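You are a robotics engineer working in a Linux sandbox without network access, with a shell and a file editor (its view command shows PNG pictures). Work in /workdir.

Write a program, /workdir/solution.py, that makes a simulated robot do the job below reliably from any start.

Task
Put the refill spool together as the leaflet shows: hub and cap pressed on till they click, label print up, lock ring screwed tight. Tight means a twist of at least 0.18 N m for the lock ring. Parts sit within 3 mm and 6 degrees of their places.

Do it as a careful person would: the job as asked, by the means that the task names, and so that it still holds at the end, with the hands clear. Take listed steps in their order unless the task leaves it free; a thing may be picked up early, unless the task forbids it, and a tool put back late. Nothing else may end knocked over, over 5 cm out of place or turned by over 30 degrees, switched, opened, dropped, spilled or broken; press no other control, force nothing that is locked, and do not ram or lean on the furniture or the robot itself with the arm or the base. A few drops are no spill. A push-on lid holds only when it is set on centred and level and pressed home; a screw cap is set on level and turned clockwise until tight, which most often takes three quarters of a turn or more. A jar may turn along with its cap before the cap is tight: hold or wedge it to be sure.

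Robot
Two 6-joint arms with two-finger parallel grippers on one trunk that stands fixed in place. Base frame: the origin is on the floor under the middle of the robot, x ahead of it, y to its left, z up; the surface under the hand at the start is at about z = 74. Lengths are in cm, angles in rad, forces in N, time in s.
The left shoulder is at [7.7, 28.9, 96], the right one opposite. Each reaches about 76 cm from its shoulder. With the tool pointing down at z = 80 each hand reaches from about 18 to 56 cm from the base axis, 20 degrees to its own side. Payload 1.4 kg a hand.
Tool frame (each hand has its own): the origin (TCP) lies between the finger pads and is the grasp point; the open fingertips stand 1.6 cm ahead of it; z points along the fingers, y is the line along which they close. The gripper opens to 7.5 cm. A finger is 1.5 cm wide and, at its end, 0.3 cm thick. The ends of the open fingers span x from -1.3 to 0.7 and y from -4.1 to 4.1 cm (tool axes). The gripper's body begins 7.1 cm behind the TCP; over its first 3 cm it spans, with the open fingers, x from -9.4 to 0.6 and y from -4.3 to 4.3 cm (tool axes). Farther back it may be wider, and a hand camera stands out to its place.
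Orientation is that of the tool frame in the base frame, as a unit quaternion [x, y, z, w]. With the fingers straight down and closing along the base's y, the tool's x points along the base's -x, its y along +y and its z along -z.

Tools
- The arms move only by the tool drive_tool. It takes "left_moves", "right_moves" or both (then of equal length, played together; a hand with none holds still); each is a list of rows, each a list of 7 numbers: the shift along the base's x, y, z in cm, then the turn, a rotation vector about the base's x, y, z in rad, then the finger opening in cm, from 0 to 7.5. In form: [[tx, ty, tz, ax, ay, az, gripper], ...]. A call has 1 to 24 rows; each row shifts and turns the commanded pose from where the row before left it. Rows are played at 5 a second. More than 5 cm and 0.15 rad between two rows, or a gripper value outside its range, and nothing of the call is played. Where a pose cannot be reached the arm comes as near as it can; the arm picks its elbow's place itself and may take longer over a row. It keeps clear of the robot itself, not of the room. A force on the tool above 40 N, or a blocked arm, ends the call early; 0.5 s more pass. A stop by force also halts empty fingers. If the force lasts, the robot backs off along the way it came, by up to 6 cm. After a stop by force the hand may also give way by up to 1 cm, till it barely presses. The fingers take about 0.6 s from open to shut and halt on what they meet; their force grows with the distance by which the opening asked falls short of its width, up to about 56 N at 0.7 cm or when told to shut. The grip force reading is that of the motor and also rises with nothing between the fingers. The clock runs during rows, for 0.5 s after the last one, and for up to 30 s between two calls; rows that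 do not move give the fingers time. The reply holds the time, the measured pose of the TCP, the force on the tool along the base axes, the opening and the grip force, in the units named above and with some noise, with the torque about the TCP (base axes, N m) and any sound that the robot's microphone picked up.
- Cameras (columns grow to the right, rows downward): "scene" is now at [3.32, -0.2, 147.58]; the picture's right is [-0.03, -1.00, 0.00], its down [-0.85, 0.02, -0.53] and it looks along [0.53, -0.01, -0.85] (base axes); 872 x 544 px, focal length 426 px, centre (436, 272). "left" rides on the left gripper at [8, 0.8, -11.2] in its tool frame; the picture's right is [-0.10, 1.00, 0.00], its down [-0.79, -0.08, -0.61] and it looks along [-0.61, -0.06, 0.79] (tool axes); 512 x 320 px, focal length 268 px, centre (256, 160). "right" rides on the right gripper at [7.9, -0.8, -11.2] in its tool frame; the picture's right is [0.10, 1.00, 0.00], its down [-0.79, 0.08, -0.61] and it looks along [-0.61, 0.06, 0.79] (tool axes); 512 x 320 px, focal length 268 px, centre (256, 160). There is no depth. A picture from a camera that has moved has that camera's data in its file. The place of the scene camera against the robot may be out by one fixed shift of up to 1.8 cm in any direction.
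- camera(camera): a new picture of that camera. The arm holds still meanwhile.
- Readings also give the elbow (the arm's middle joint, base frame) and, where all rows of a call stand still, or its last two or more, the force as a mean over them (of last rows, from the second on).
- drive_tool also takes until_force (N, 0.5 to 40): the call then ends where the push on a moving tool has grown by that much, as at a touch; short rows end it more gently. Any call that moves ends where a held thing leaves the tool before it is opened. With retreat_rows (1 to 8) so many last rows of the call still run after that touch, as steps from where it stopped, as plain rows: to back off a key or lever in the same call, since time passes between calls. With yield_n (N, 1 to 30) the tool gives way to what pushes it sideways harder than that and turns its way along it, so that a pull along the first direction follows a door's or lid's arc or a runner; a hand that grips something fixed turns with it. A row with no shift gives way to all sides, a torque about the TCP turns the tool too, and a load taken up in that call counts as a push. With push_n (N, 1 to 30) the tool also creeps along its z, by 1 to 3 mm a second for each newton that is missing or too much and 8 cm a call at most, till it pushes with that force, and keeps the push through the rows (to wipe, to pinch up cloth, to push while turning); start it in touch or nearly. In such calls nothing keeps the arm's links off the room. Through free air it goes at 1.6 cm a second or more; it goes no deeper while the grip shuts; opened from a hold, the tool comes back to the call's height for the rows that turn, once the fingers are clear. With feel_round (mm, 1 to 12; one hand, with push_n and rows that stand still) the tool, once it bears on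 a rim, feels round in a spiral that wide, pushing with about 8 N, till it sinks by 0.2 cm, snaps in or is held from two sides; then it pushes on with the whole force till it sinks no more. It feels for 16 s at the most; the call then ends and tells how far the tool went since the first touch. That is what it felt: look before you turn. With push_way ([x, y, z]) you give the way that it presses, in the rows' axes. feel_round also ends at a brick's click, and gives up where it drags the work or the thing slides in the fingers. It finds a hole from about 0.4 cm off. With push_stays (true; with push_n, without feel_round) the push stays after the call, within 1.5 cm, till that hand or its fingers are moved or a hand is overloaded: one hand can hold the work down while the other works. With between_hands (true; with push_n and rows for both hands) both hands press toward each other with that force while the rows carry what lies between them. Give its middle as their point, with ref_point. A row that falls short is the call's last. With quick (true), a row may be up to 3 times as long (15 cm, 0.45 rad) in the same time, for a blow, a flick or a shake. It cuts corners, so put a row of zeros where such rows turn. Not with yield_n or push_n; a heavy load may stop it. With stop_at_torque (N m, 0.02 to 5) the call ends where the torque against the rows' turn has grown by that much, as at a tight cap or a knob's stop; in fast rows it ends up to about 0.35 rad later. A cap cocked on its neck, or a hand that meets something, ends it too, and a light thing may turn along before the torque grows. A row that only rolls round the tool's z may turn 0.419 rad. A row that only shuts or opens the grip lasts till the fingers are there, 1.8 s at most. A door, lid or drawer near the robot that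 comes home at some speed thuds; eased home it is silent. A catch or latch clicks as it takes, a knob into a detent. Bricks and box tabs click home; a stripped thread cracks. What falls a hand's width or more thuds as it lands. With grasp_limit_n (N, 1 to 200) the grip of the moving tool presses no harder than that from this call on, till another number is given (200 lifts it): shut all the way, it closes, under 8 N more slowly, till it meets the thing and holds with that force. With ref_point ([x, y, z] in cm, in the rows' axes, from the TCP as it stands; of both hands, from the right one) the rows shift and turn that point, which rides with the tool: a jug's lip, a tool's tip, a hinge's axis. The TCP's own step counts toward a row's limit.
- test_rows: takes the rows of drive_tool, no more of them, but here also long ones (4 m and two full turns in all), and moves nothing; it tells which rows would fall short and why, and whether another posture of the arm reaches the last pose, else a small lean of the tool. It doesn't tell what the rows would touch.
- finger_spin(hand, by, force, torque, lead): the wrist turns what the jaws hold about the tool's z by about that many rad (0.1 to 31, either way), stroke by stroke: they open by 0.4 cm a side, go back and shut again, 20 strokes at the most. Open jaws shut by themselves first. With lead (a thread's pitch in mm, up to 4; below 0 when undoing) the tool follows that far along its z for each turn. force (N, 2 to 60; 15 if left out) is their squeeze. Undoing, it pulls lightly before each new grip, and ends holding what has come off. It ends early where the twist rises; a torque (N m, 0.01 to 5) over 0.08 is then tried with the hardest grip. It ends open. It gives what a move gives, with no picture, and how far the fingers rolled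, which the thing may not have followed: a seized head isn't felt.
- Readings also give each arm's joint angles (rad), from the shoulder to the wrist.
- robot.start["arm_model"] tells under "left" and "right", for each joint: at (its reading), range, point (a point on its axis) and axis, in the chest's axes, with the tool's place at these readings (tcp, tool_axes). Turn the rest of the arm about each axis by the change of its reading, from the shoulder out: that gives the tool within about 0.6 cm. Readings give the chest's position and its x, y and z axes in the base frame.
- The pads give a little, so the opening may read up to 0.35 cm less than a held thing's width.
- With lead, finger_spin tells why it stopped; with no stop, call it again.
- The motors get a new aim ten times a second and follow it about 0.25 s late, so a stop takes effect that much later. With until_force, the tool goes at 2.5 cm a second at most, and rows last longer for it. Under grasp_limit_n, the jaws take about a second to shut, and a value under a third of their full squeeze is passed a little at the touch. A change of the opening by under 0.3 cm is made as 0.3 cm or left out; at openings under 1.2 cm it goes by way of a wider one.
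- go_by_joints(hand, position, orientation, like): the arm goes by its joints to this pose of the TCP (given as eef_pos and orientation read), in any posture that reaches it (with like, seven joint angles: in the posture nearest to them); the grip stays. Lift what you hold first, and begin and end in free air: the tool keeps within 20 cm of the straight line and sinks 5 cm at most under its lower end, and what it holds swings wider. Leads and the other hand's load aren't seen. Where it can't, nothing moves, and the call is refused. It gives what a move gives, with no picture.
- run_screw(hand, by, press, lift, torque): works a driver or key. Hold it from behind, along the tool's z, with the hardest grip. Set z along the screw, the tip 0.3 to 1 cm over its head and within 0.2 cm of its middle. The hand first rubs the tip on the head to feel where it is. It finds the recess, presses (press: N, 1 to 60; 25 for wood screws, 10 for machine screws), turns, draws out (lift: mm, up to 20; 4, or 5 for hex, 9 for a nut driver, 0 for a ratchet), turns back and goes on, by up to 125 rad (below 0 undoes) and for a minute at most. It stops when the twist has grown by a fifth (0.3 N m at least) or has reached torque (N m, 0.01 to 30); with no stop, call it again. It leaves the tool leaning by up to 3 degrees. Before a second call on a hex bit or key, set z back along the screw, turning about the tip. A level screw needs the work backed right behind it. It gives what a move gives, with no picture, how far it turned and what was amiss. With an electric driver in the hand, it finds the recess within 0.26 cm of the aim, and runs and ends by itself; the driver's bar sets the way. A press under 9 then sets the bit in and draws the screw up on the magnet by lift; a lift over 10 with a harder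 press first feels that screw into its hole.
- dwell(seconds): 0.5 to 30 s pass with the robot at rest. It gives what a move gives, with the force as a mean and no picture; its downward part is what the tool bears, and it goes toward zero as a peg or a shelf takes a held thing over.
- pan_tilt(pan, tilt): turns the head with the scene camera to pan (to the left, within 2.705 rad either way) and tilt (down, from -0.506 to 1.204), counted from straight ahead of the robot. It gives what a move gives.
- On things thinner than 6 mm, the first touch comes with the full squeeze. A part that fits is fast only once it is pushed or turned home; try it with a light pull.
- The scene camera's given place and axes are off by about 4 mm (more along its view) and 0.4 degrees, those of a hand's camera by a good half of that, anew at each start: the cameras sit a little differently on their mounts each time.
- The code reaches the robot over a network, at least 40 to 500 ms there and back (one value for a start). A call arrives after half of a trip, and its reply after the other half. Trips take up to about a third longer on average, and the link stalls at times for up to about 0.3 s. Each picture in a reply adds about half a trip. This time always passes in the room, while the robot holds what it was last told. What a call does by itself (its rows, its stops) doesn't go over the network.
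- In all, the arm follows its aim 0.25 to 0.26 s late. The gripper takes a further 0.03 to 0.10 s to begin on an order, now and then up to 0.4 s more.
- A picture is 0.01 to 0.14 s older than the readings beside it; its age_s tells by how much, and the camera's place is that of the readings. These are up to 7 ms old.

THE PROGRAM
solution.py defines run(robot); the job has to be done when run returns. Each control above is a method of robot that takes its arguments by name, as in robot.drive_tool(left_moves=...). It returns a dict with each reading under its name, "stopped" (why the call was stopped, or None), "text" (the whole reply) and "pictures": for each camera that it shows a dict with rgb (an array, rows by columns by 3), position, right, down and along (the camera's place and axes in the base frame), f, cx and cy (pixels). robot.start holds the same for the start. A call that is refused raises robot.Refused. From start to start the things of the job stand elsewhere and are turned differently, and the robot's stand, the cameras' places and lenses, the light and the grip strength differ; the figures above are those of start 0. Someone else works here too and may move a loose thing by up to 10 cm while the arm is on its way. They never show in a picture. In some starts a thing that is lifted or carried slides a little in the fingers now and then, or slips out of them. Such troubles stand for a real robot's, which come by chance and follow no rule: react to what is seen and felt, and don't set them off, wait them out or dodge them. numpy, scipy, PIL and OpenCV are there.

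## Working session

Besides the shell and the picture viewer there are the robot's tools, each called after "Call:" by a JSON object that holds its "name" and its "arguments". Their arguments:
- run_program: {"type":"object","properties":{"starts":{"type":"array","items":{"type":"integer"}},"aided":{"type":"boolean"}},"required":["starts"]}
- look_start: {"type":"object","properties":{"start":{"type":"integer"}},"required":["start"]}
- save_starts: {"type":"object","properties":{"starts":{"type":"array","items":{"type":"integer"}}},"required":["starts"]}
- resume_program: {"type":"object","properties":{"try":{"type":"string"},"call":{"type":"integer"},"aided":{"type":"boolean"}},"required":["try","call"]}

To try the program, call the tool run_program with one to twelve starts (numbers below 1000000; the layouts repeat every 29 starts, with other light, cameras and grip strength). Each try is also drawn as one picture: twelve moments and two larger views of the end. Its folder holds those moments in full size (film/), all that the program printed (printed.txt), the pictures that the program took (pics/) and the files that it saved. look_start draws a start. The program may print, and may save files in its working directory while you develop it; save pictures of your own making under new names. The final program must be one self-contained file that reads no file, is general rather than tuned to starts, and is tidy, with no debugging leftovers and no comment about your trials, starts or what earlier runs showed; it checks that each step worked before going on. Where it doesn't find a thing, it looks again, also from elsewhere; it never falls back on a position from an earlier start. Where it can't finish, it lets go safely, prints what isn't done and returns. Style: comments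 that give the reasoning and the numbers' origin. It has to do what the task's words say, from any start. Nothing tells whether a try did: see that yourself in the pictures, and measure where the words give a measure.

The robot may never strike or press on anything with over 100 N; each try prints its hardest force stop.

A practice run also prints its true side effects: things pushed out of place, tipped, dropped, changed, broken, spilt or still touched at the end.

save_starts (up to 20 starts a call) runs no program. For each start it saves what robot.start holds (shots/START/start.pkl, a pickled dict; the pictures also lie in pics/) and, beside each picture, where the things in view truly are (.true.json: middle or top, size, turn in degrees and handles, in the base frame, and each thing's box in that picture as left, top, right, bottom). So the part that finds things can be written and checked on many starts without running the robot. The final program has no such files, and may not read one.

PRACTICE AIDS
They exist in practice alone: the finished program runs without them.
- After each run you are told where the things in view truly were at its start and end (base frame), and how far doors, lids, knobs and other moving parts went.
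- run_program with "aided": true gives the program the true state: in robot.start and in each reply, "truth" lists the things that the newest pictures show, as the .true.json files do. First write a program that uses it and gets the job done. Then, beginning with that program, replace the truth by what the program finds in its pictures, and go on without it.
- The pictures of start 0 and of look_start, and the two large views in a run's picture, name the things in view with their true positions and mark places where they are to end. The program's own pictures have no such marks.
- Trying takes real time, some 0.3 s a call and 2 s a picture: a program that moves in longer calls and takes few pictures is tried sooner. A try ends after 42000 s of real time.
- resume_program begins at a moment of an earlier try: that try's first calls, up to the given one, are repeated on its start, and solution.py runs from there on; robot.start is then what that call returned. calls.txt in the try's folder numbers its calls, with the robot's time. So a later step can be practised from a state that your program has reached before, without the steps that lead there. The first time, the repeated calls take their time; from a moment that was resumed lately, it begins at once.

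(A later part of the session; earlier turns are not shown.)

```bash
cd /workdir && cat src/60_steps.py; cat dev/dbg.py dev/e2.py dev/e3.py dev/build.py dev/calls.py dev/rel.py dev/show.py
```

```text
    # -- Putting parts on the spool -------------------------------------------

    def over_spool(self, R, height, aside=0.):
        """The tool's pose that holds the load, turned as R, over the spool's
        axis; height is its underside's over its seat."""
        tool = Pose(self.seat(self.held) + UP * height, R) @ self.in_hand.inv
        return tool.moved(aside * np.sign(self.in_hand.p[1]) * unit(tool.R[:, 1] * [1, 1, 0]))

    def top(self):
        return max(self.where[part].p[2] + part.height for part in self.fitted)

    def bring_over(self, part, spin=None):
        """Carry the load over the spool, and line it up just above it."""
        arm = self.arm
        top = max(SEATS[p] + p.height for p in self.fitted) - SEATS[part]
        for _ in range(4):
            R = self.choose_set_down(self.seat(part), top + 3, spin)
            # A wide load hides the spool, so that is seen from beside it first.
            sight = self.over_spool(R, top + 3, (part.radius + 3) * (part.radius > 4))
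            arm.travel(sight, self.safe_height(sight), 2.5)
            if self.spot_spool(self.view()) > 3:
                continue
            arm.settle(self.over_spool(R, top + 1.5))
            view = self.view()
            if part.radius > 4 or self.spot_spool(view, close=True) < .5:
                return R, top
        raise Setback("the spool does not stay in its place")

    def slide_on(self, part, stop):
        """Lower the load till its underside is stop (cm) over its seat."""
        arm = self.arm
        R, top = self.bring_over(part)
        # The chamfers catch about 2.5 mm. After a miss it looks again, and
        # then tries round about, in case the camera errs.
        for aside in [(0, 0), (0, 0), (.2, 0), (-.1, .17), (-.1, -.17)]:
            point, aside = self.in_hand.p, np.r_[aside, 0]
            arm.line_up(self.over_spool(R, top + .45).moved(aside), point=point)
            log('aim', part)
            left = arm.descend(self.over_spool(R, stop).moved(aside), point=point)
            log('state', left)
            if left < .45:
                return
            arm.ease()
            arm.rise(self.over_spool(R, top + 1.5).p[2], 1.)
            self.spot_spool(self.view(), close=True)
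        raise Setback(f"the {part.name} does not slide on")

    def hook(self, part):
        """A finger is in the hole of a flat part, so it cannot be threaded on
        level: its far side is dipped over the hub's neck, then it is let go."""
        arm = self.arm
        R, top = self.bring_over(part, self.where[LOWER].spin if part is UPPER else None)
        away = np.sign(self.in_hand.p[1]) * unit(self.over_spool(R, 0).R[:, 1] * [1, 1, 0])
        lean = .16
        R = turn(np.cross(UP, away) * lean) @ R
        low = top + .15 - 2.1 * lean
        arm.settle(self.over_spool(R, low + 1.4, .2))
        self.view()
        point = self.in_hand.p
        arm.line_up(self.over_spool(R, low + .6, .2), point=point)
        log('aim', part)
        left = arm.descend(self.over_spool(R, low, .2), .4, 3, point)
        log('state', left)
        for _ in range(3):
            if (self.over_spool(R, low, -.2)(point) - arm.tool(point)) @ away < -.1:
                arm.nudge(self.over_spool(R, low, -.2), 0, point)
        log('state', arm.tool.p - self.over_spool(R, low, -.2).p)
        self.release(HOLDS[part].width + .6)

    def press(self):
        """Push harder and harder till a snap fit is heard to take."""
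        arm = self.arm
        for force in (10, 20, 30):
            if "snap" not in arm.heard:
                arm.push(force)
                log('press')
        # The last newtons under the arm's own stop at 40 N.
        for _ in range(4):
            if "snap" not in arm.heard and arm.force[2] < 35 and not arm.reply["stopped"]:
                arm.drive([np.r_[-UP * .2, 0, 0, 0]] * 3 + [np.zeros(6)] * 3)
                log('press')
        arm.ease()
        return "snap" in arm.heard

    def inspect(self, part):
        """Look at the spool from above: how far is the part off its seat?"""
        arm = self.arm
        self.where[part] = Pose(self.seat(part), self.where[part].R)
        self.fitted += [part] * (part not in self.fitted)
        R = tool_axes(arm.bearing(self.seat(part)))
        arm.travel(Pose(np.r_[self.seat(part)[:2], self.top() + 7] + R[:, 0] * 2, R), self.top() + 5)
        view = self.view()
        self.spot_spool(view)
        seen = view.refine(part, self.where[part], [.4, .4, .4, .05, .05, .1])
        log('inspect', part, seen, seen.pose.p - self.seat(part))

    # -- The lock ring ---------------------------------------------------------

    def grip_ring(self, yaw):
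        """Come down over the ring on the hub and take it lightly, upright.
        Tells how far it is over its seat."""
        arm = self.arm
        for _ in range(3):
            goal = grasp(RING, self.where[RING], yaw, 0, 0)
            arm.grip = 7.5
            arm.travel(goal.moved(UP * 2.5), self.safe_height(goal) if apart(arm.tool, goal) > 3 else goal.p[2] + 2.5)
            arm.settle(goal.moved(UP * 1.9))
            view = self.view()
            if self.spot_spool(view, close=True) < 1.5:
                break
        seat = self.seat(RING)
        seen = view.refine(RING, Pose(np.r_[seat[:2], self.where[RING].p[2]]), [.2, .2, .4, .05, .05, .1])
        log('ring', RING, seen, seen.pose.p - seat, seen.pose.p - self.where[UPPER].p)
        if seen.score < SEEN:
            raise Setback("the lock ring is not on the hub")
        self.where[RING] = level(seen.pose)
        goal = grasp(RING, self.where[RING], yaw, 0, 0)
        arm.line_up(goal.moved(UP), .15)
        if arm.descend(goal, .6) > .35:
            raise Setback("the fingers were stopped above the lock ring")
        arm.set_grip(0, grasp_limit_n=12)
        if abs(arm.opening - HOLDS[RING].width) > .4:
            raise Setback("the fingers missed the lock ring")
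        return seen.pose.p[2] - seat[2]

    def leave_ring(self):
        arm = self.arm
        arm.ease()
        arm.set_grip(7.5)
        arm.rise(arm.tool.p[2] + 2.5, 1.)

    def run_ring_down(self, strokes):
        """Long strokes with a light grip, which cannot pry the hub off."""
        arm = self.arm
        for _ in range(strokes):
            ring = self.where[RING]
            yaws = [yaw for yaw in arm.bearing(ring.p) + np.arange(-2.1, 2.11, .1)
                    if arm.joints_for(grasp(RING, ring, yaw, 0, 0).moved(UP * 2.5)) is not None]
            if len(yaws) < 8:
                raise Setback("the spool is too far off to turn its ring")
            self.grip_ring(yaws[-2])
            arm.heard = ""
            stopped = arm.push(8, arm.roll(yaws[-2] - yaws[1], .13), stop_at_torque=.1)
            log('state')
            self.leave_ring()
            if stopped:
                break

    def ledge(self, arm):
        """The pose in which shut fingers, leaning in from the arm's side, rest
        on the lower flange where it stands out from under the refill."""
        out = np.array([0, np.sign(arm.base[1]), 0])
        R = turn(np.cross(UP, out) * .7) @ tool_axes(0)
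        return Pose(self.where[LOWER].p + out * 6.6 + UP * (PLATE + .12) - R @ NIB, R)

    def hold_down(self, arm):
        self.use(arm)
        arm.grip = 7.5
        arm.travel(self.ledge(arm).raised(-8).moved(UP * 2), HIGH)
        self.spot_spool(self.view())
        arm.set_grip(0, grasp_limit_n=20)
        arm.settle(self.ledge(arm).raised(-3).moved(UP * .7))
        self.spot_spool(self.view(), close=True)
        arm.settle(self.ledge(arm).moved(UP * 1.3))
        arm.line_up(self.ledge(arm).moved(UP * .6))
        arm.descend(self.ledge(arm).moved(-UP * .6), .4, 3)
        log('state', arm.tool.p - self.ledge(arm).p)
        arm.push(15, push_stays=True)
        log('state', arm.tool.p - self.ledge(arm).p)

    def tighten(self):
        """The spool slips on the table at about the twist that is asked for,
        so the other hand holds it for the last part of a turn."""
        arm = self.arm
        other = self.arms[arm is self.arms[0]]
        try:
            self.hold_down(other)
            self.arm = arm
            for _ in range(4):
                gap = self.grip_ring(.3)
                arm.set_grip(0, grasp_limit_n=200)
                arm.push(8, np.zeros((4, 6)))
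                stopped = arm.push(8, arm.roll(.64, .08), stop_at_torque=.35)
                log('state', gap)
                self.leave_ring()
                if "torque" in str(stopped):
                    return True
            return False
        finally:
            other.note(self.arm.reply)
            other.ease()
            other.move(other.tool.raised(-7).moved(UP), step=1.5)
            other.grip = 7.5
            self.park(other)
            self.arm = arm

    # -- The leaflet's steps ---------------------------------------------------

    def prepare(self):
        self.table = self.survey(PARTS)
        for arm in self.arms[::-1]:
            self.calibrate(arm)

    def fit(self, part):
        if part is LOWER:
            self.move_part(LOWER, self.free_site(self.table, LOWER))
            self.fitted = [LOWER]
            return
        if self.held is not part:
            self.pick(part)
        arm = self.arm
        arm.heard = ""
        if part is HUB:
            self.slide_on(HUB, 0)
            if not self.press():
                print("NO CLICK hub")
            self.release(6.5)
        elif part is REFILL:
            self.slide_on(REFILL, 2.4)
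            self.release(HOLDS[REFILL].width + .4)
        elif part in (UPPER, LABEL):
            self.hook(part)
        elif part is RING:
            self.slide_on(RING, 1.4)
            self.release(7.5)
            self.where[RING] = Pose(self.seat(RING) + UP * .9)
            self.fitted.append(RING)
            self.run_ring_down(8)
            if not self.tighten():
                print("NOT TIGHT")
        elif part is CARTRIDGE:
            self.slide_on(CARTRIDGE, 2.4)
            self.release(HOLDS[CARTRIDGE].width + 1)
        else:
            self.slide_on(CAP, .1)
            self.release(HOLDS[CAP].width + 1)
            self.inspect(CAP)
            arm.set_grip(0, grasp_limit_n=200)
            R = tool_axes(arm.bearing(self.seat(CAP)))
            goal = Pose(self.seat(CAP) + UP * CAP.height - R @ NIB, R)
            arm.move(goal.moved(UP * 1.5), step=2)
            arm.line_up(goal.moved(UP * .6), .2)
            arm.descend(goal.moved(-UP * .5))
            if not self.press():
                print("NO CLICK cap")
            arm.grip = 7.5
        self.inspect(part)
import pickle
np.set_printoptions(suppress=True,linewidth=200,precision=2)
TN={'lower flange':LOWER,'refill hub':HUB,'filament refill':REFILL,'upper flange':UPPER,'label ring':LABEL,'lock ring':RING,'desiccant cartridge':CARTRIDGE,'hub cap':CAP}
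def tpose(t): return Pose([*t['centre'][:2],t['foot_top_z'][0]],turn(UP*np.radians(t['yaw']+30)))
class Spy:
    def __init__(s,robot):
        s.r=robot; s.start=robot.start; s.Refused=robot.Refused; s.log=[]; s.truth={}; s.see(robot.start); s.n=0; s.npic=0
    def see(s,r):
        for t in r.get('truth') or []:
            if t['name'] in TN: s.truth[TN[t['name']]]=t
    def __getattr__(s,name):
        def f(**k):
            r=getattr(s.r,name)(**k); s.see(r); G['out']+=[f"{s.n+1} HEARD {r['heard']}\n"] if r.get('heard') else []; s.n+=1; s.npic+=name=='camera'; s.log.append((name,k,{a:b for a,b in r.items() if a!='pictures'})); return r
        return f
    def tt(s,*parts):
        return ' | '.join(f"{p.name[:6]} {s.truth[p]['centre']} tilt {s.truth[p]['tilt']} yaw {s.truth[p]['yaw']}" for p in parts)
def extra(r):
    keys=('time_s','left','right','chest','head')
    return ' / '.join(l for l in r['text'].split('\n') if not l.startswith(keys))
def state(a,tag=''):
    print(f"{tag:10s} p{a.tool.p} lean{np.degrees(-a.tool.axis[:2])} F{a.force} T{np.array(a.reply[a.side+'_ft_torque'])} op {a.opening} gf {a.reply[a.side+'_grip_force']} t {a.reply['time_s']} {extra(a.reply)[:300]}")
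G={'fits':[],'out':[]}
_view=Arm.view
def _v(self,*a):
    v=G['view']=_view(self,*a); G['tool']=self.tool; G['opening']=self.opening; return v
Arm.view=_v
def dump():
    open('debug.txt','w').write(''.join(G['out']))
    pickle.dump(G['job'].robot.log,open('log.pkl','wb')); pickle.dump(G['fits'],open('fits.pkl','wb'))
def log(tag,*a):
    job=G['job']; spy=job.robot; out=[]
    for x in a:
        if isinstance(x,Part):
            t=spy.truth.get(x); out.append(x.name[:6]+(f" true {tpose(t).p} t{t['tilt']}" if t else ''))
        elif isinstance(x,Sighting): out.append(f"s{x.score:.2f} {x.pose.p} lean{np.degrees(x.pose.axis[:2])}")
        elif isinstance(x,(float,list,np.ndarray)): out.append(str(np.round(np.array(x,float),2)))
        else: out.append(str(x))
    arm=job.arm; r=arm.reply
    S=[x for x in a if isinstance(x,Sighting)]
    if S and tag!='survey':
        v=G['view']; P=[x for x in a if isinstance(x,Part)][0]
        G['fits'].append(dict(n=spy.n,tag=tag,part=P.name,pose=(S[0].pose.p,S[0].pose.R),score=S[0].score,pic=spy.npic,cam=(v.pose.p,v.pose.R),f=v.f,tool=(G['tool'].p,G['tool'].R),opening=G['opening'],solids=[(q.name,w.p,w.R) for q,w in v.solids]+[(q.name,S[0].pose.raised(h).p,S[0].pose.R) for q,h in v.riders],truth={q.name:t for q,t in spy.truth.items()}))
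    if tag=='aim':
        P=a[0]; g=HUB if HUB in job.fitted else LOWER; b=(arm.tool@job.in_hand).p-job.seat(P); t=tpose(spy.truth[P]).p-tpose(spy.truth[g]).p-UP*(SEATS[P]-SEATS[g]) if P in spy.truth else b*np.nan
        out=[P.name[:6],f'believed {b} true {t} err {np.linalg.norm((b-t)[:2]):.2f} lean {np.degrees((arm.tool@job.in_hand).axis[:2])} t{spy.truth[P]["tilt"] if P in spy.truth else ""}']
    if tag in('shut','press','state'): out.append(f"p{arm.tool.p} F{arm.force} Tz {r[arm.side+'_ft_torque'][2]} op {arm.opening} gf {r[arm.side+'_grip_force']} {extra(r)[:200]}")
    G['out'].append(' '.join([f"{spy.n:3d} {arm.side[0]} {tag}",*out])+'\n')
def begin(robot):
    job=G['job']=Job(Spy(robot)); return job
def snapshot(job):
    P=lambda p:(p.p,p.R)
    arms=[{k:(P(v) if isinstance(v,Pose) else v) for k,v in a.__dict__.items() if k not in('robot','chain')} for a in job.arms]
    s=dict(arms=arms,arm=job.arms.index(job.arm),where={p.name:P(w) for p,w in job.where.items()},fitted=[p.name for p in job.fitted],held=job.held and job.held.name,in_hand=P(job.in_hand),rims=job.rims,start=dict(job.robot.start))
    pickle.dump(s,open(f'snap{job.robot.n}.pkl','wb')); G['out'].append(f'SNAP {job.robot.n}\n')
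def restore(robot,s):
    s=pickle.load(open(s,'rb')); spy=Spy(robot); spy.start=s['start']; job=G['job']=Job(spy); N={p.name:p for p in PARTS}
    for a,d in zip(job.arms,s['arms']):
        a.__dict__.update(d); a.read=Pose(*a.read)
    job.arm=job.arms[s['arm']]; job.where={N[n]:Pose(*w) for n,w in s['where'].items()}; job.fitted=[N[n] for n in s['fitted']]
    job.held=N.get(s['held']); job.in_hand=Pose(*s['in_hand']); job.rims=s['rims']; return job
def run(robot):
    job=begin(robot); robot=job.robot
    try:
        job.prepare()
        for part in PARTS:
            log('STEP',part); job.fit(part); snapshot(job)
        job.park(job.arm); print('DONE')
    except Setback as e: print('SETBACK',robot.n,e)
    finally: dump()
def run(robot):
    job=restore(robot,'/workdir/runs/019_start2/snap200.pkl'); robot=job.robot
    try:
        for p in (UPPER,LABEL): job.where[p].p[2]+=.2
        job.spot_spool(job.view())
        for part in PARTS[6:]:
            job.pick(part); arm=job.arm
            R,top=job.bring_over(part)
            arm.settle(job.over_spool(R,top+.5),.06)
            left=arm.descend(job.over_spool(R,{CARTRIDGE:2.4}.get(part,0))); log('state',left); job.view()
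            if part is CAP: job.press(); job.view()
            job.release(min(7.5,HOLDS[part].width+1.))
            job.inspect(part)
    except Setback as e: print('SETBACK',e)
    finally: dump(); print(''.join(G['out']))
"""python3 dev/build.py [main file]: joins src/[0-8]*.py and an optional experiment into solution.py"""
import glob,sys
t=''.join(open(f).read() for f in sorted(glob.glob('/workdir/src/[0-8]*.py')))
for f in sys.argv[1:]: t+='\n\n'+open(f).read()
open('/workdir/solution.py','w').write(t)
"""python3 dev/calls.py RUN a b : calls a..b of a run"""
import pickle,numpy as np,sys,glob
np.set_printoptions(suppress=True,linewidth=200,precision=2)
L=pickle.load(open(glob.glob(f'/workdir/runs/{sys.argv[1]}*/log.pkl')[0],'rb'))
for i in range(int(sys.argv[2]),min(int(sys.argv[3]),len(L))+1):
    n,k,r=L[i-1]
    if n!='drive_tool': print(i,n); continue
    s='left' if 'left_moves' in k else 'right'; m=np.array(k[s+'_moves']); t=m[:,:6].sum(0)
    print(i,s[0],len(m),t[:3],np.degrees(t[3:]).round(1),m[-1,6],*[f'{a}={b}' for a,b in k.items() if 'moves' not in a and a!='push_way'],'->',r[s+'_eef_pos'],r[s+'_wrist_force'],r[s+'_opening'],(r['stopped'] or '')[:60],r.get('heard') or '')
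"""python3 dev/rel.py RUN : ring turn against the hub, hub against the flange"""
import pickle,sys,glob
for d in sorted(glob.glob(f'/workdir/runs/{sys.argv[1]}*')):
    L=pickle.load(open(d+'/log.pkl','rb')); last=None; out=[]
    for i,(n,k,r) in enumerate(L,1):
        T={t['name']:t for t in r.get('truth') or []}
        if all(x in T for x in('lock ring','refill hub','lower flange')) and T['lock ring']['centre'][2]>79 and T['lock ring']['centre'][2]<80.8:
            rel=T['lock ring']['yaw']-T['refill hub']['yaw']; hub=T['refill hub']['yaw']
            if last is not None and abs((last[0]-rel+180)%360-180)>=1: out.append(f"{i}:{(last[0]-rel+20)%360-20:.0f}/{(last[1]-hub+20)%360-20:.0f}@{T['lock ring']['centre'][2]-T['refill hub']['centre'][2]-2.3:.1f}")
            if last is None or abs((last[0]-rel+180)%360-180)>=1: last=rel,hub
    print(d[-12:],*out)
"""python3 dev/show.py RUN cols scale n1 n2 ... : the pictures at these call numbers with their fits -> /tmp/z.png"""
exec(open('/workdir/dev/lib.py').read())
F=load_fits(sys.argv[1]); tile([whole([f for f in F if f['n']==int(n)],float(sys.argv[3])) for n in sys.argv[4:]],int(sys.argv[2]))
```

```bash
cd /workdir; ls runs; nproc; free -g
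```

```text
003_start6
004_start6
005_start7
006_start10
006_start15
006_start2
006_start4
007_start0
008_start0
009_start0
010_start0
010_start3
011_start3
012_start2
012_start3
013_start2
013_start3
014_start2
015_start2
016_start2
017_start2
018_start2
019_start2
020_start2
021_start2
022_start2
023_start2
024_start0
024_start1
024_start4
024_start5
025_start0
025_start1
025_start3
025_start4
025_start5
025_start6
2
               total        used        free      shared  buff/cache   available
Mem:               3           0           3           0           0           3
Swap:              0           0           0
```

View /workdir/start0/pics/000_scene.png

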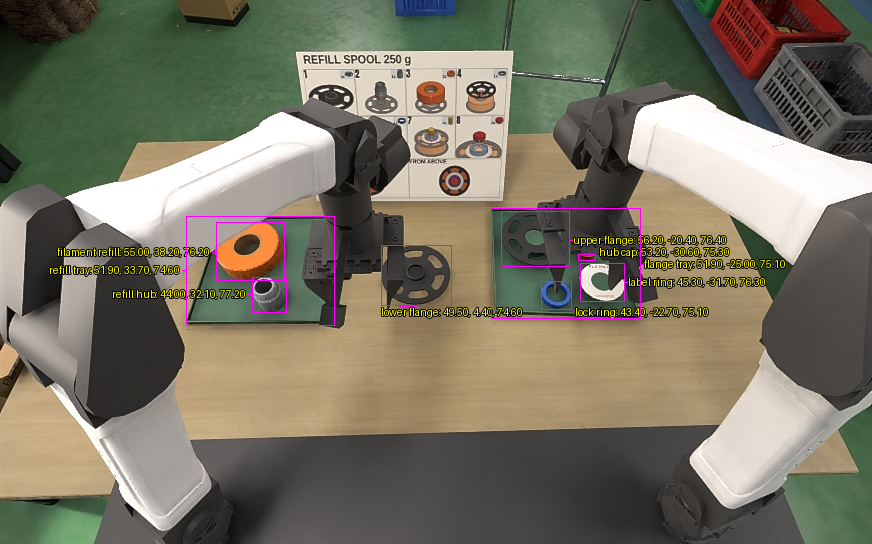

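```bash
cd /workdir && cat runs/025_start3/debug.txt | cut -c1-220
```

```text
  5 l survey lower  true [50.5  5.2 74. ] t0 s0.86 [52.6   6.07 74.07] lean[-0.38 -0.16]
  5 l survey hub true [41.4 40.3 74.4] t0 s0.65 [43.58 41.48 74.37] lean[-0.38  0.14]
  5 l survey refill true [52.6 47.9 74.4] t0 s0.93 [54.84 49.25 74.4 ] lean[-0.63 -0.31]
  5 l survey upper  true [ 53.9 -15.5  76.2] t0 s0.76 [ 56.   -14.72  76.37] lean[-0.17 -0.31]
  5 l survey label  true [ 44.3 -28.   76.2] t0 s0.99 [ 46.45 -27.33  76.2 ] lean[ 0.01 -0.06]
  5 l survey lock r true [ 40.2 -10.9  74.4] t0 s0.91 [ 42.41 -10.15  74.26] lean[-0.29  0.05]
  5 l survey desicc true [50.8 36.  74.4] t0 s0.86 [53.13 37.33 74.29] lean[ 0.07 -0.1 ]
  5 l survey cap true [ 65.  -31.5  73.8] t12 s0.66 [ 67.47 -30.81  74.2 ] lean[ 0.19 -0.19]
  8 r calib upper  true [ 53.9 -15.5  76.2] t0 s0.81 [ 54.43 -15.15  76.69] lean[-2.22  0.69]
 11 r calib upper  true [ 53.9 -15.5  76.2] t0 s0.79 [ 54.07 -14.91  76.77] lean[-0.1  -0.11]
 11 r zeros [ 0.03  2.31 -0.65] [ 1.96  0.32 -0.56] [0.12 0.12 0.2 ]
 17 l calib lower  true [50.5  5.2 74. ] t0 s0.87 [50.66  4.87 74.29] lean[-0.56  0.15]
 22 l calib lower  true [50.5  5.2 74. ] t0 s0.85 [50.8   5.14 74.08] lean[ 0.18 -0.04]
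 22 l zeros [ 0.02  0.51 -1.19] [ 1.97  1.05 -0.09] [ 0.23  0.25 -0.12]
 22 l STEP lower  true [50.5  5.2 74. ] t0
 27 l spot lower  true [50.5  5.2 74. ] t0 s0.85 [52.46  5.82 74.03] lean[-0.21 -0.15]
 34 l spot lower  true [50.5  5.2 74. ] t0 s0.83 [52.59  6.01 74.16] lean[ 0.03 -0.09]
 45 l grasp [ 0.74  0.   -1.  ] 0.06 [0.04 0.03 0.06]
 46 l shut p[52.77  5.98 76.21] F[-1.5 -0.3  1.3] Tz 0.0 op 3.82 gf 6.2 
 47 l shut p[52.81  5.99 76.22] F[ 3.4 -2.3  2. ] Tz -0.03 op 3.76 gf 49.7 
 49 l load lower  true [50.7  5.  76.5] t0 s0.86 [52.75  5.75 76.69] lean[-0.02  0.06]
 53 l load lower  true [31.6  4.2 76.8] t1 s0.83 [33.44  4.84 76.96] lean[0.   0.56]
SNAP 63
 63 l STEP hub true [41.4 40.3 74.4] t0
 67 l spot hub true [41.4 40.3 74.4] t0 s0.80 [43.43 41.53 74.18] lean[ 0.13 -0.25]
 70 l spot hub true [41.4 40.3 74.4] t0 s0.78 [43.44 41.45 74.2 ] lean[ 0.13 -0.57]
 79 l grasp [ 0.28  0.   -1.  ] 0.02 [-0.05  0.    0.01]
 80 l shut p[43.66 41.49 77.56] F[-1.7 -1.   0.9] Tz 0.0 op 4.94 gf 6.1 
 81 l shut p[43.66 41.48 77.56] F[-1.3  0.   0.2] Tz -0.04 op 4.85 gf 49.1 
 83 l load hub true [41.4 40.3 76.5] t1 s0.87 [43.34 41.32 76.5 ] lean[ 0.7  -0.47]
 87 l load hub true [31.7  4.4 77.6] t1 s0.89 [33.44  5.16 77.72] lean[ 0.33 -0.69]
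 87 l spot lower  true [31.5  4.4 74. ] t0 s0.96 [33.28  5.11 74.12] lean[-0.    0.04]
 89 l load hub true [31.4  4.6 76.7] t1 s0.91 [33.18  5.29 76.84] lean[ 0.2  -0.73]
 89 l spot lower  true [31.5  4.4 74. ] t0 s0.96 [33.29  5.08 74.14] lean[-0.03  0.02]
 94 l aim hub believed [ 0.03 -0.02  1.02] true [ 0.  -0.1  1.1] err 0.08 lean [ 0.33 -0.33] t1
 97 l state 0.03 p[33.54  4.83 77.84] F[-0.2  1.   2.3] Tz -0.02 op 4.85 gf 50.3 
 98 l press p[33.59  4.8  77.73] F[-0.1  1.4  8.6] Tz 0.01 op 4.85 gf 49.3 
99 HEARD snap
 99 l press p[33.54  4.84 77.52] F[-1.3  2.  17.5] Tz -0.01 op 4.85 gf 49.4 heard: snap
108 l spot lower  true [31.3  4.5 74. ] t0 s0.93 [33.2   5.27 74.14] lean[-0.01  0.01]
108 l inspect hub true [31.3  4.5 74.4] t0 s0.86 [33.22  5.26 74.56] lean[-0.25  0.34] [ 0.02 -0.01  0.02]
SNAP 108
108 l STEP refill true [52.6 47.9 74.4] t0
112 l spot refill true [52.6 47.9 74.4] t0 s0.94 [54.54 49.28 74.2 ] lean[-0.04 -0.71]
116 l spot refill true [52.6 47.9 74.4] t0 s0.91 [54.6  49.29 74.24] lean[-0.32 -1.  ]
122 l grasp [1.12 0.   1.  ] -0.28 [-0.07 -0.11 -0.28]
123 l shut p[50.8  50.93 78.  ] F[-2.3 -1.8  0.1] Tz -0.07 op 4.22 gf 10.4 
124 l shut p[50.81 50.87 78.06] F[3.7 1.8 3.2] Tz -0.01 op 3.74 gf 52.8 
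127 l load refill true [53.  48.6 76.4] t1 s0.93 [54.95 49.86 76.67] lean[ 0.73 -1.3 ]
131 l load refill true [25.8 -2.6 81.9] t4 s0.91 [27.38 -1.87 82.63] lean[ 2.91 -2.08]
131 l spot lower  true [31.3  4.5 74. ] t0 s0.93 [33.02  5.22 74.15] lean[0.08 0.04]
133 l load refill true [30.9  4.2 81.5] t1 s0.93 [32.92  5.07 81.84] lean[ 1.04 -0.21]
137 l aim refill believed [-0.01  0.04  6.16] true [-0.2 -0.1  6. ] err 0.24 lean [ 0.98 -0.69] t1
145 l state -0.07 p[35.5   8.73 80.64] F[-0.7  1.4 -1.3] Tz 0.0 op 3.7 gf 50.0 
151 l spot refill true [30.7  3.9 74.4] t0 s0.95 [32.48  4.61 74.62] lean[0.02 0.22]
151 l neck hub true [30.7  4.  74.4] t0 s0.83 [32.56  4.72 74.61] lean[-0.01  0.05]
151 l inspect refill true [30.7  3.9 74.4] t0 s0.95 [32.5   4.59 74.56] lean[-0.02  0.25] [-0.06 -0.12 -0.04]
SNAP 151
151 l STEP upper  true [ 53.9 -15.5  76.2] t0
157 r spot upper  true [ 53.9 -15.5  76.2] t0 s0.82 [ 55.87 -14.76  75.89] lean[0.03 0.22]
161 r spot upper  true [ 53.9 -15.5  76.2] t0 s0.78 [ 55.95 -14.87  75.78] lean[0.18 0.21]
165 r grasp [-0.2  0.  -1. ] 0.07 [-0.01 -0.01  0.07]
169 r state [ 0.2   0.03 -0.21] p[ 55.25 -19.3   77.17] F[-0.3  0.6  3.3] Tz -0.02 op 6.09 gf 0.0 
170 r state [ 0.12  0.04 -0.15] p[ 55.17 -19.29  77.23] F[-1.6 -0.3 -0.3] Tz 0.01 op 6.09 gf 0.0 
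171 r shut p[ 55.21 -19.18  77.18] F[1.8 1.6 2.9] Tz 0.0 op 4.94 gf 5.0 
172 r shut p[ 55.05 -19.21  77.2 ] F[-3.2 -0.9  0.9] Tz -0.02 op 4.83 gf 50.1 
175 r load upper  true [ 54.2 -15.5  78.8] t1 s0.86 [ 56.22 -14.75  78.56] lean[ 0.89 -0.13]
179 r load upper  true [23.   8.7 83.1] t1 s0.87 [24.44 10.22 83.39] lean[-0.6   0.18]
179 r spot refill true [30.7  3.9 74.4] t0 s0.93 [32.04  5.53 74.43] lean[ 0.71 -0.44]
179 r neck hub true [30.7  4.  74.4] t0 s0.78 [32.12  5.54 74.39] lean[-0.   -0.02]
184 r load upper  true [30.5  4.5 81.3] t2 s0.91 [32.36  5.8  81.55] lean[1.24 1.7 ]
187 r load upper  true [30.2  3.9 79.4] t10 s0.92 [31.98  5.43 81.02] lean[-7.47  5.87]
190 r aim upper  believed [-0.17  0.11  2.2 ] true [-0.4  0.1  0.7] err 0.23 lean [-7.7  5.2] t10
192 r state 0.02 p[35.57  3.51 82.06] F[-0.6 -1.4  0.3] Tz -0.04 op 4.81 gf 48.2 
195 r state [-0.03  0.02 -0.1 ] p[35.85  3.23 81.92] F[-2.2 -2.4  0.5] Tz 0.01 op 4.81 gf 48.5 
200 r spot upper  true [30.8  3.9 78.2] t0 s0.92 [32.44  5.41 78.16] lean[ 0.15 -0.25]
200 r neck hub true [30.7  4.  74.4] t0 s0.84 [32.39  5.39 74.37] lean[-0.02 -0.02]
200 r inspect upper  true [30.8  3.9 78.2] t0 s0.93 [32.45  5.41 78.16] lean[ 0.19 -0.28] [ 0.05  0.02 -0.01]
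SNAP 200
200 r STEP label  true [ 44.3 -28.   76.2] t0
204 r spot label  true [ 44.3 -28.   76.2] t0 s0.98 [ 46.1  -27.71  76.09] lean[0.59 0.25]
209 r spot label  true [ 44.3 -28.   76.2] t0 s0.93 [ 46.2  -27.62  75.96] lean[0.43 0.63]
213 r grasp [ 0.06  0.   -1.  ] -0.05 [ 0.05 -0.05 -0.05]
216 r state [ 0.04 -0.01 -0.45] p[ 46.43 -30.78  77.11] F[-2.4  0.   2.6] Tz 0.05 op 3.25 gf 0.1 
217 r state [ 0.01 -0.01 -0.42] p[ 46.4  -30.78  77.14] F[-1.8 -0.6  1. ] Tz 0.02 op 3.28 gf 0.1 
218 r shut p[ 46.33 -30.72  77.15] F[-1.8  0.   1.7] Tz -0.01 op 2.18 gf 4.9 
219 r shut p[ 46.38 -30.72  77.16] F[ 1.1 -0.4  2.1] Tz 0.01 op 2.14 gf 13.1 
221 r load label  true [ 43.9 -28.1  78.2] t1 s0.93 [ 46.01 -27.57  77.8 ] lean[1.21 0.69]
225 r load label  true [25.2  8.1 82.8] t1 s0.91 [26.73  9.73 82.87] lean[-0.51  0.43]
225 r spot upper  true [30.8  3.9 78.2] t0 s0.89 [32.27  5.5  78.17] lean[ 0.18 -0.48]
225 r neck hub true [30.7  4.  74.4] t0 s0.82 [32.19  5.51 74.37] lean[-0.01  0.  ]
228 r load label  true [30.6  4.1 81.6] t0 s0.94 [32.38  5.57 81.62] lean[0.28 0.03]
231 r load label  true [30.2  4.1 80.3] t9 s0.98 [31.97  5.65 80.99] lean[-7.08  5.06]
236 r aim label  believed [-0.12  0.11  1.77] true [-0.3  0.2  1. ] err 0.20 lean [-7.1   5.95] t9
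238 r state 0.15 p[34.3   4.02 81.91] F[ 0.6 -1.3  0.4] Tz 0.04 op 2.14 gf 13.3 
240 r state [-0.08  0.03  0.06] p[34.58  3.75 81.82] F[-1.  -1.1  0.7] Tz -0.02 op 2.14 gf 13.8 
245 r spot upper  true [30.8  3.9 78.2] t0 s0.93 [32.42  5.46 78.2 ] lean[ 0.18 -0.23]
245 r neck hub true [30.7  4.  74.4] t0 s0.73 [32.35  5.44 74.4 ] lean[-0.   -0.01]
245 r inspect label  true [30.7  3.9 78.6] t0 s0.97 [32.41  5.44 78.53] lean[ 0.53 -0.42] [ 0.06 -0.   -0.07]
SNAP 245
245 r STEP lock r true [ 40.2 -10.9  74.4] t0
249 r spot lock r true [ 40.2 -10.9  74.4] t0 s0.95 [ 42.2  -10.    73.93] lean[-0.39  0.37]
252 r spot lock r true [ 40.2 -10.9  74.4] t0 s0.76 [ 42.47 -10.17  73.52] lean[-0.    0.21]
260 r grasp [-0.74  0.   -1.  ] 0.23 [-0.27 -0.1   0.23]
261 r shut p[ 43.1  -10.03  75.58] F[-0.9 -0.4  1.9] Tz -0.03 op 5.44 gf 4.8 
262 r shut p[ 43.11 -10.05  75.58] F[-0.7 -0.3  4.1] Tz 0.01 op 5.33 gf 48.0 
264 r load lock r true [ 40.8 -10.5  76.4] t0 s0.93 [42.71 -9.48 76.13] lean[-0.72  0.78]
268 r load lock r true [30.8  4.  82.6] t2 s0.82 [32.39  5.4  82.76] lean[0.33 0.25]
268 r spot upper  true [30.8  3.9 78.2] t0 s0.93 [32.34  5.44 78.19] lean[ 0.16 -0.11]
268 r neck hub true [30.7  4.  74.4] t0 s0.88 [32.38  5.5  74.4 ] lean[ 0.01 -0.  ]
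271 r load lock r true [30.8  4.1 81.6] t1 s0.81 [32.38  5.62 81.71] lean[ 0.14 -0.58]
271 r spot upper  true [30.8  3.9 78.2] t0 s0.94 [32.35  5.47 78.16] lean[ 0.19 -0.15]
271 r neck hub true [30.7  4.  74.4] t0 s0.79 [32.35  5.59 74.37] lean[0.   0.01]
274 r aim lock r believed [-0.08 -0.05  1.77] true [0.1 0.1 1.7] err 0.24 lean [0.36 0.12] t1
275 r state -0.17 p[32.63  5.99 81.48] F[-1.  -0.2  0.3] Tz 0.02 op 5.33 gf 47.8 
282 r spot upper  true [30.8  3.9 78.2] t0 s0.93 [32.39  5.75 78.49] lean[ 0.14 -0.4 ]
282 r neck hub true [30.7  4.  74.4] t0 s0.65 [32.36  5.78 74.67] lean[-0.01 -0.01]
282 r ring lock r true [30.7  4.  79.7] t0 s0.92 [32.33  5.8  79.98] lean[-0.72 -0.93] [-0.03  0.02  0.91] [-0.06  0.05  1.5 ]
292 r state p[32.32  5.43 81.42] F[ 0.5 -1.  10.5] Tz 0.06 op 5.42 gf 13.3 
302 r spot upper  true [30.8  3.9 78.2] t0 s0.93 [32.46  5.66 78.43] lean[ 0.22 -0.38]
302 r neck hub true [30.8  4.  74.4] t0 s0.74 [32.43  5.71 74.59] lean[-0.01  0.  ]
302 r ring lock r true [30.8  4.  79.5] t0 s0.92 [32.41  5.71 79.76] lean[ 0.19 -0.61] [-0.02  0.01  0.76] [-0.05  0.06  1.32]
310 r state p[32.44  5.56 81.32] F[-0.8 -2.4  9.7] Tz 0.06 op 5.42 gf 12.1 
320 r spot upper  true [30.9  4.  78.2] t0 s0.73 [32.49  5.78 78.41] lean[ 0.18 -0.25]
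320 r neck hub true [30.9  4.1 74.4] t0 s0.74 [32.47  5.86 74.55] lean[-0.01 -0.  ]
320 r ring lock r true [30.9  4.1 79.3] t0 s0.92 [32.46  5.88 79.55] lean[-0.31 -1.13] [-0.    0.02  0.6 ] [-0.03  0.09  1.14]
328 r state p[32.55  5.56 81.03] F[ 0.6 -1.6 10.7] Tz 0.08 op 5.4 gf 12.8 
338 r spot upper  true [31.   4.  78.2] t0 s0.93 [32.57  5.86 78.41] lean[ 0.23 -0.34]
338 r neck hub true [31.   4.1 74.4] t0 s0.76 [32.55  5.94 74.54] lean[ 0. -0.]
338 r ring lock r true [31.   4.1 79.2] t0 s0.94 [32.54  5.94 79.36] lean[ 0.02 -0.66] [-0.01  0.    0.43] [-0.02  0.08  0.95]
345 r state p[32.72  5.71 81.  ] F[ 0.2 -1.9 10.5] Tz 0.04 op 5.38 gf 12.7 
354 r spot upper  true [31.2  4.2 78.2] t0 s0.93 [32.86  5.93 78.4 ] lean[ 0.23 -0.32]
354 r neck hub true [31.1  4.3 74.4] t0 s0.79 [32.86  6.01 74.51] lean[ 0.01 -0.01]
354 r ring lock r true [31.1  4.3 79. ] t0 s0.94 [32.84  6.01 79.15] lean[ 0.85 -0.52] [-0.02  0.01  0.24] [-0.02  0.09  0.75]
362 r state p[32.82  5.95 80.75] F[ 0.5 -0.8 10.7] Tz 0.1 op 5.4 gf 14.1 
372 r spot upper  true [31.3  4.4 78.2] t0 s0.93 [32.89  6.25 78.42] lean[ 0.31 -0.38]
372 r neck hub true [31.3  4.5 74.4] t0 s0.80 [32.88  6.28 74.53] lean[ 0.02 -0.01]
372 r ring lock r true [31.3  4.5 78.8] t0 s0.95 [32.89  6.28 79.04] lean[-1.01  0.03] [ 0.01 -0.    0.11] [0.   0.03 0.62]
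380 r state p[32.94  7.04 80.77] F[2.  0.2 8.8] Tz 0.14 op 5.4 gf 14.0 
390 r spot upper  true [31.4  5.7 78.2] t0 s0.92 [33.02  7.51 78.46] lean[ 0.19 -0.36]
390 r neck hub true [31.4  5.6 74.4] t0 s0.80 [33.02  7.43 74.58] lean[ 0.03 -0.02]
390 r ring lock r true [31.4  5.6 78.8] t0 s0.94 [33.03  7.43 79.08] lean[-1.42  0.17] [ 0.01 -0.    0.09] [ 0.01 -0.08  0.61]
399 r state p[32.65  8.33 80.83] F[0.7 2.1 9.8] Tz 0.1 op 5.4 gf 13.8 
413 r spot upper  true [30.9  7.  78.2] t0 s0.93 [32.4   8.84 78.49] lean[ 0.18 -0.37]
413 r neck hub true [30.9  7.1 74.4] t0 s0.79 [32.46  8.87 74.62] lean[0.02 0.  ]
413 r ring lock r true [30.9  7.1 78.8] t0 s0.94 [32.49  8.87 79.13] lean[-1.67  0.07] [ 0.02 -0.    0.11] [0.09 0.03 0.64]
424 r state p[32.    9.43 80.75] F[-0.3  0.4  9.9] Tz 0.06 op 5.4 gf 13.8 
434 l spot upper  true [30.3  8.2 78.2] t0 s0.87 [31.99  9.15 78.02] lean[ 0.83 -0.14]
434 l neck hub true [30.2  8.2 74.4] t0 s0.93 [31.98  9.12 74.14] lean[ 0.   -0.03]
439 l spot upper  true [30.3  8.2 78.2] t0 s0.86 [32.2   9.2  77.99] lean[ 0.73 -0.09]
439 l neck hub true [30.2  8.2 74.4] t0 s0.90 [32.23  9.08 74.13] lean[-0.01 -0.01]
445 l state [-0.1  -0.11 -0.13] p[32.02 16.71 75.44] F[-2.8  3.   7.4] Tz -0.01 op 0.0 gf 0.1 
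446 l state [ 0.07 -1.12 -0.39] p[32.19 15.7  75.18] F[-1.3  3.4 12.4] Tz -0.02 op 0.0 gf 0.1 
451 r spot upper  true [30.4  6.9 78.2] t0 s0.91 [32.14  8.28 78.27] lean[ 0.17 -0.45]
451 r neck hub true [30.4  6.9 74.4] t0 s0.87 [32.08  8.26 74.4 ] lean[-0.05  0.  ]
451 r ring lock r true [30.4  6.9 78.8] t0 s0.95 [32.05  8.26 78.89] lean[ 2.1  -0.28] [-0.03  0.01  0.09] [-0.09 -0.02  0.62]
463 r state 0.09 p[31.22  8.12 81.18] F[ 0.  -0.1 -1.4] Tz -0.04 op 5.33 gf 51.8 stopped in row 6 (right hand): the torque grew by the amount asked; the commanded pose is now the measured one
475 r spot upper  true [29.6  6.8 78.2] t0 s0.93 [31.21  8.31 78.28] lean[ 0.18 -0.28]
475 r neck hub true [29.5  6.8 74.4] t0 s0.85 [31.15  8.3  74.41] lean[-0.   -0.03]
475 r inspect lock r true [29.5  6.8 78.8] t0 s0.93 [31.11  8.29 78.91] lean[2.03 0.59] [-0.05 -0.01  0.1 ]
SNAP 475
475 r STEP desicc true [50.8 36.  74.4] t0
481 l spot desicc true [50.8 36.  74.4] t0 s0.91 [52.89 37.06 74.17] lean[-0.24 -0.45]
484 l spot desicc true [50.8 36.  74.4] t0 s0.90 [52.95 36.94 74.21] lean[-0.23 -0.18]
490 l grasp [ 0.14  0.   -1.  ] 0.1 [-0.15 -0.01  0.1 ]
491 l shut p[52.97 36.9  79.4 ] F[2.8 1.1 1.8] Tz 0.01 op 2.88 gf 5.0 
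492 l shut p[52.96 36.89 79.4 ] F[-0.2  0.3  0.5] Tz -0.01 op 2.83 gf 15.7 
494 l load desicc true [50.5 35.9 76.8] t1 s0.90 [52.38 36.97 77.15] lean[-2.22 -1.03]
498 l load desicc true [29.5  7.2 83.2] t3 s0.85 [31.29  8.19 83.55] lean[ 1.3  -2.43]
498 l spot upper  true [29.6  6.8 78.2] t0 s0.92 [31.43  7.61 78.3 ] lean[ 0.03 -0.04]
498 l neck hub true [29.5  6.8 74.4] t0 s0.71 [31.38  7.62 74.42] lean[0.01 0.01]
502 l load desicc true [29.5  6.8 81.2] t0 s0.87 [31.37  7.58 81.51] lean[ 0.46 -0.02]
502 l spot upper  true [29.6  6.8 78.2] t0 s0.92 [31.5   7.55 78.35] lean[-0.06  0.08]
502 l neck hub true [29.5  6.8 74.4] t0 s0.63 [31.45  7.58 74.47] lean[-0.01 -0.01]
505 l aim desicc believed [-0.05  0.06  6.09] true [0.  0.  5.9] err 0.08 lean [ 0.81 -0.56] t1
513 l state -0.04 p[31.77  7.34 81.66] F[-1.9  0.8  1.2] Tz -0.02 op 2.83 gf 15.9 
519 l spot upper  true [30.   6.6 78.2] t0 s0.89 [31.95  7.31 78.33] lean[ 0.07 -0.02]
519 l neck hub true [29.9  6.6 74.4] t0 s0.94 [31.88  7.31 74.45] lean[-0.01  0.01]
519 l inspect desicc true [30.   6.6 74.4] t0 s0.98 [31.96  7.35 74.46] lean[0.37 0.04] [0.07 0.04 0.01]
SNAP 519
519 l STEP cap true [ 65.  -31.5  73.8] t12
525 r spot cap true [ 65.  -31.5  73.8] t12 s0.89 [ 66.99 -31.02  73.91] lean[11.06  0.65]
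529 r spot cap true [ 65.  -31.5  73.8] t12 s0.88 [ 67.53 -31.08  73.84] lean[10.86  0.72]
535 r grasp [-0.02  0.42 -1.  ] -0.38 [-0.01 -0.06 -0.37]
536 r shut p[ 67.17 -31.12  75.72] F[ 4.8 -0.3  1.5] Tz 0.02 op 3.72 gf 11.3 
537 r shut p[ 67.11 -31.14  75.69] F[-1.3  0.6 -0.2] Tz -0.02 op 3.65 gf 50.4 
539 r load cap true [ 64.1 -31.5  75.9] t13 s0.80 [ 66.47 -31.08  76.3 ] lean[11.14  0.25]
543 r load cap true [30.5  5.9 82.9] t1 s0.75 [32.31  7.78 83.29] lean[-0.24 -0.99]
543 r spot upper  true [30.   6.6 78.2] t0 s0.88 [31.65  8.27 78.64] lean[ 0.31 -0.65]
543 r neck hub true [29.9  6.6 74.4] t0 s0.87 [31.58  8.21 74.76] lean[ 0.01 -0.02]
545 r load cap true [29.7  6.4 81.7] t2 s0.67 [31.48  8.31 82.05] lean[ 0.32 -0.63]
545 r spot upper  true [30.   6.6 78.2] t0 s0.89 [31.59  8.28 78.61] lean[ 0.25 -0.71]
545 r neck hub true [29.9  6.6 74.4] t0 s0.87 [31.53  8.23 74.73] lean[ 0.01 -0.02]
550 r aim cap believed [0.   0.08 1.2 ] true [ 0.  -0.1  1.2] err 0.18 lean [0.11 0.  ] t2
554 r state 0.57 p[31.24  7.64 82.09] F[-2.  -3.1  6.1] Tz 0.04 op 3.63 gf 49.7 
558 r load cap true [29.8  6.4 81.5] t3 s0.65 [31.59  8.28 82.03] lean[0.54 0.72]
558 r spot upper  true [30.   6.6 78.2] t0 s0.89 [31.67  8.31 78.7 ] lean[ 0.15 -0.8 ]
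558 r neck hub true [29.9  6.6 74.4] t0 s0.79 [31.6   8.26 74.81] lean[ 0.   -0.02]
568 r aim cap believed [0.09 0.12 1.19] true [0.1 0.  1.2] err 0.12 lean [0.78 1.26] t3
573 r state 0.45 p[31.27  7.72 82.08] F[-1.6 -3.6  7.2] Tz 0.01 op 3.63 gf 49.6 
580 r spot upper  true [29.9  6.7 78.2] t0 s0.91 [31.48  8.17 78.22] lean[ 0.18 -0.2 ]
580 r inspect cap true [29.8  6.7 79.5] t0 s0.96 [31.2   7.88 80.02] lean[2.04 2.23] [-0.22 -0.24  0.68]
588 r press p[31.65  8.44 82.68] F[ 2.   3.5 10. ] Tz -0.01 op 0.0 gf 40.9 
589 HEARD snap
589 r press p[31.71  8.43 82.45] F[ 3.   2.3 18.1] Tz 0.0 op 0.0 gf 40.6 heard: snap
595 r spot upper  true [29.9  6.7 78.2] t0 s0.91 [31.49  8.29 78.29] lean[ 0.27 -0.31]
595 r inspect cap true [29.8  6.7 79.4] t0 s0.96 [31.21  7.97 79.97] lean[2.29 1.5 ] [-0.21 -0.26  0.56]
SNAP 595
```

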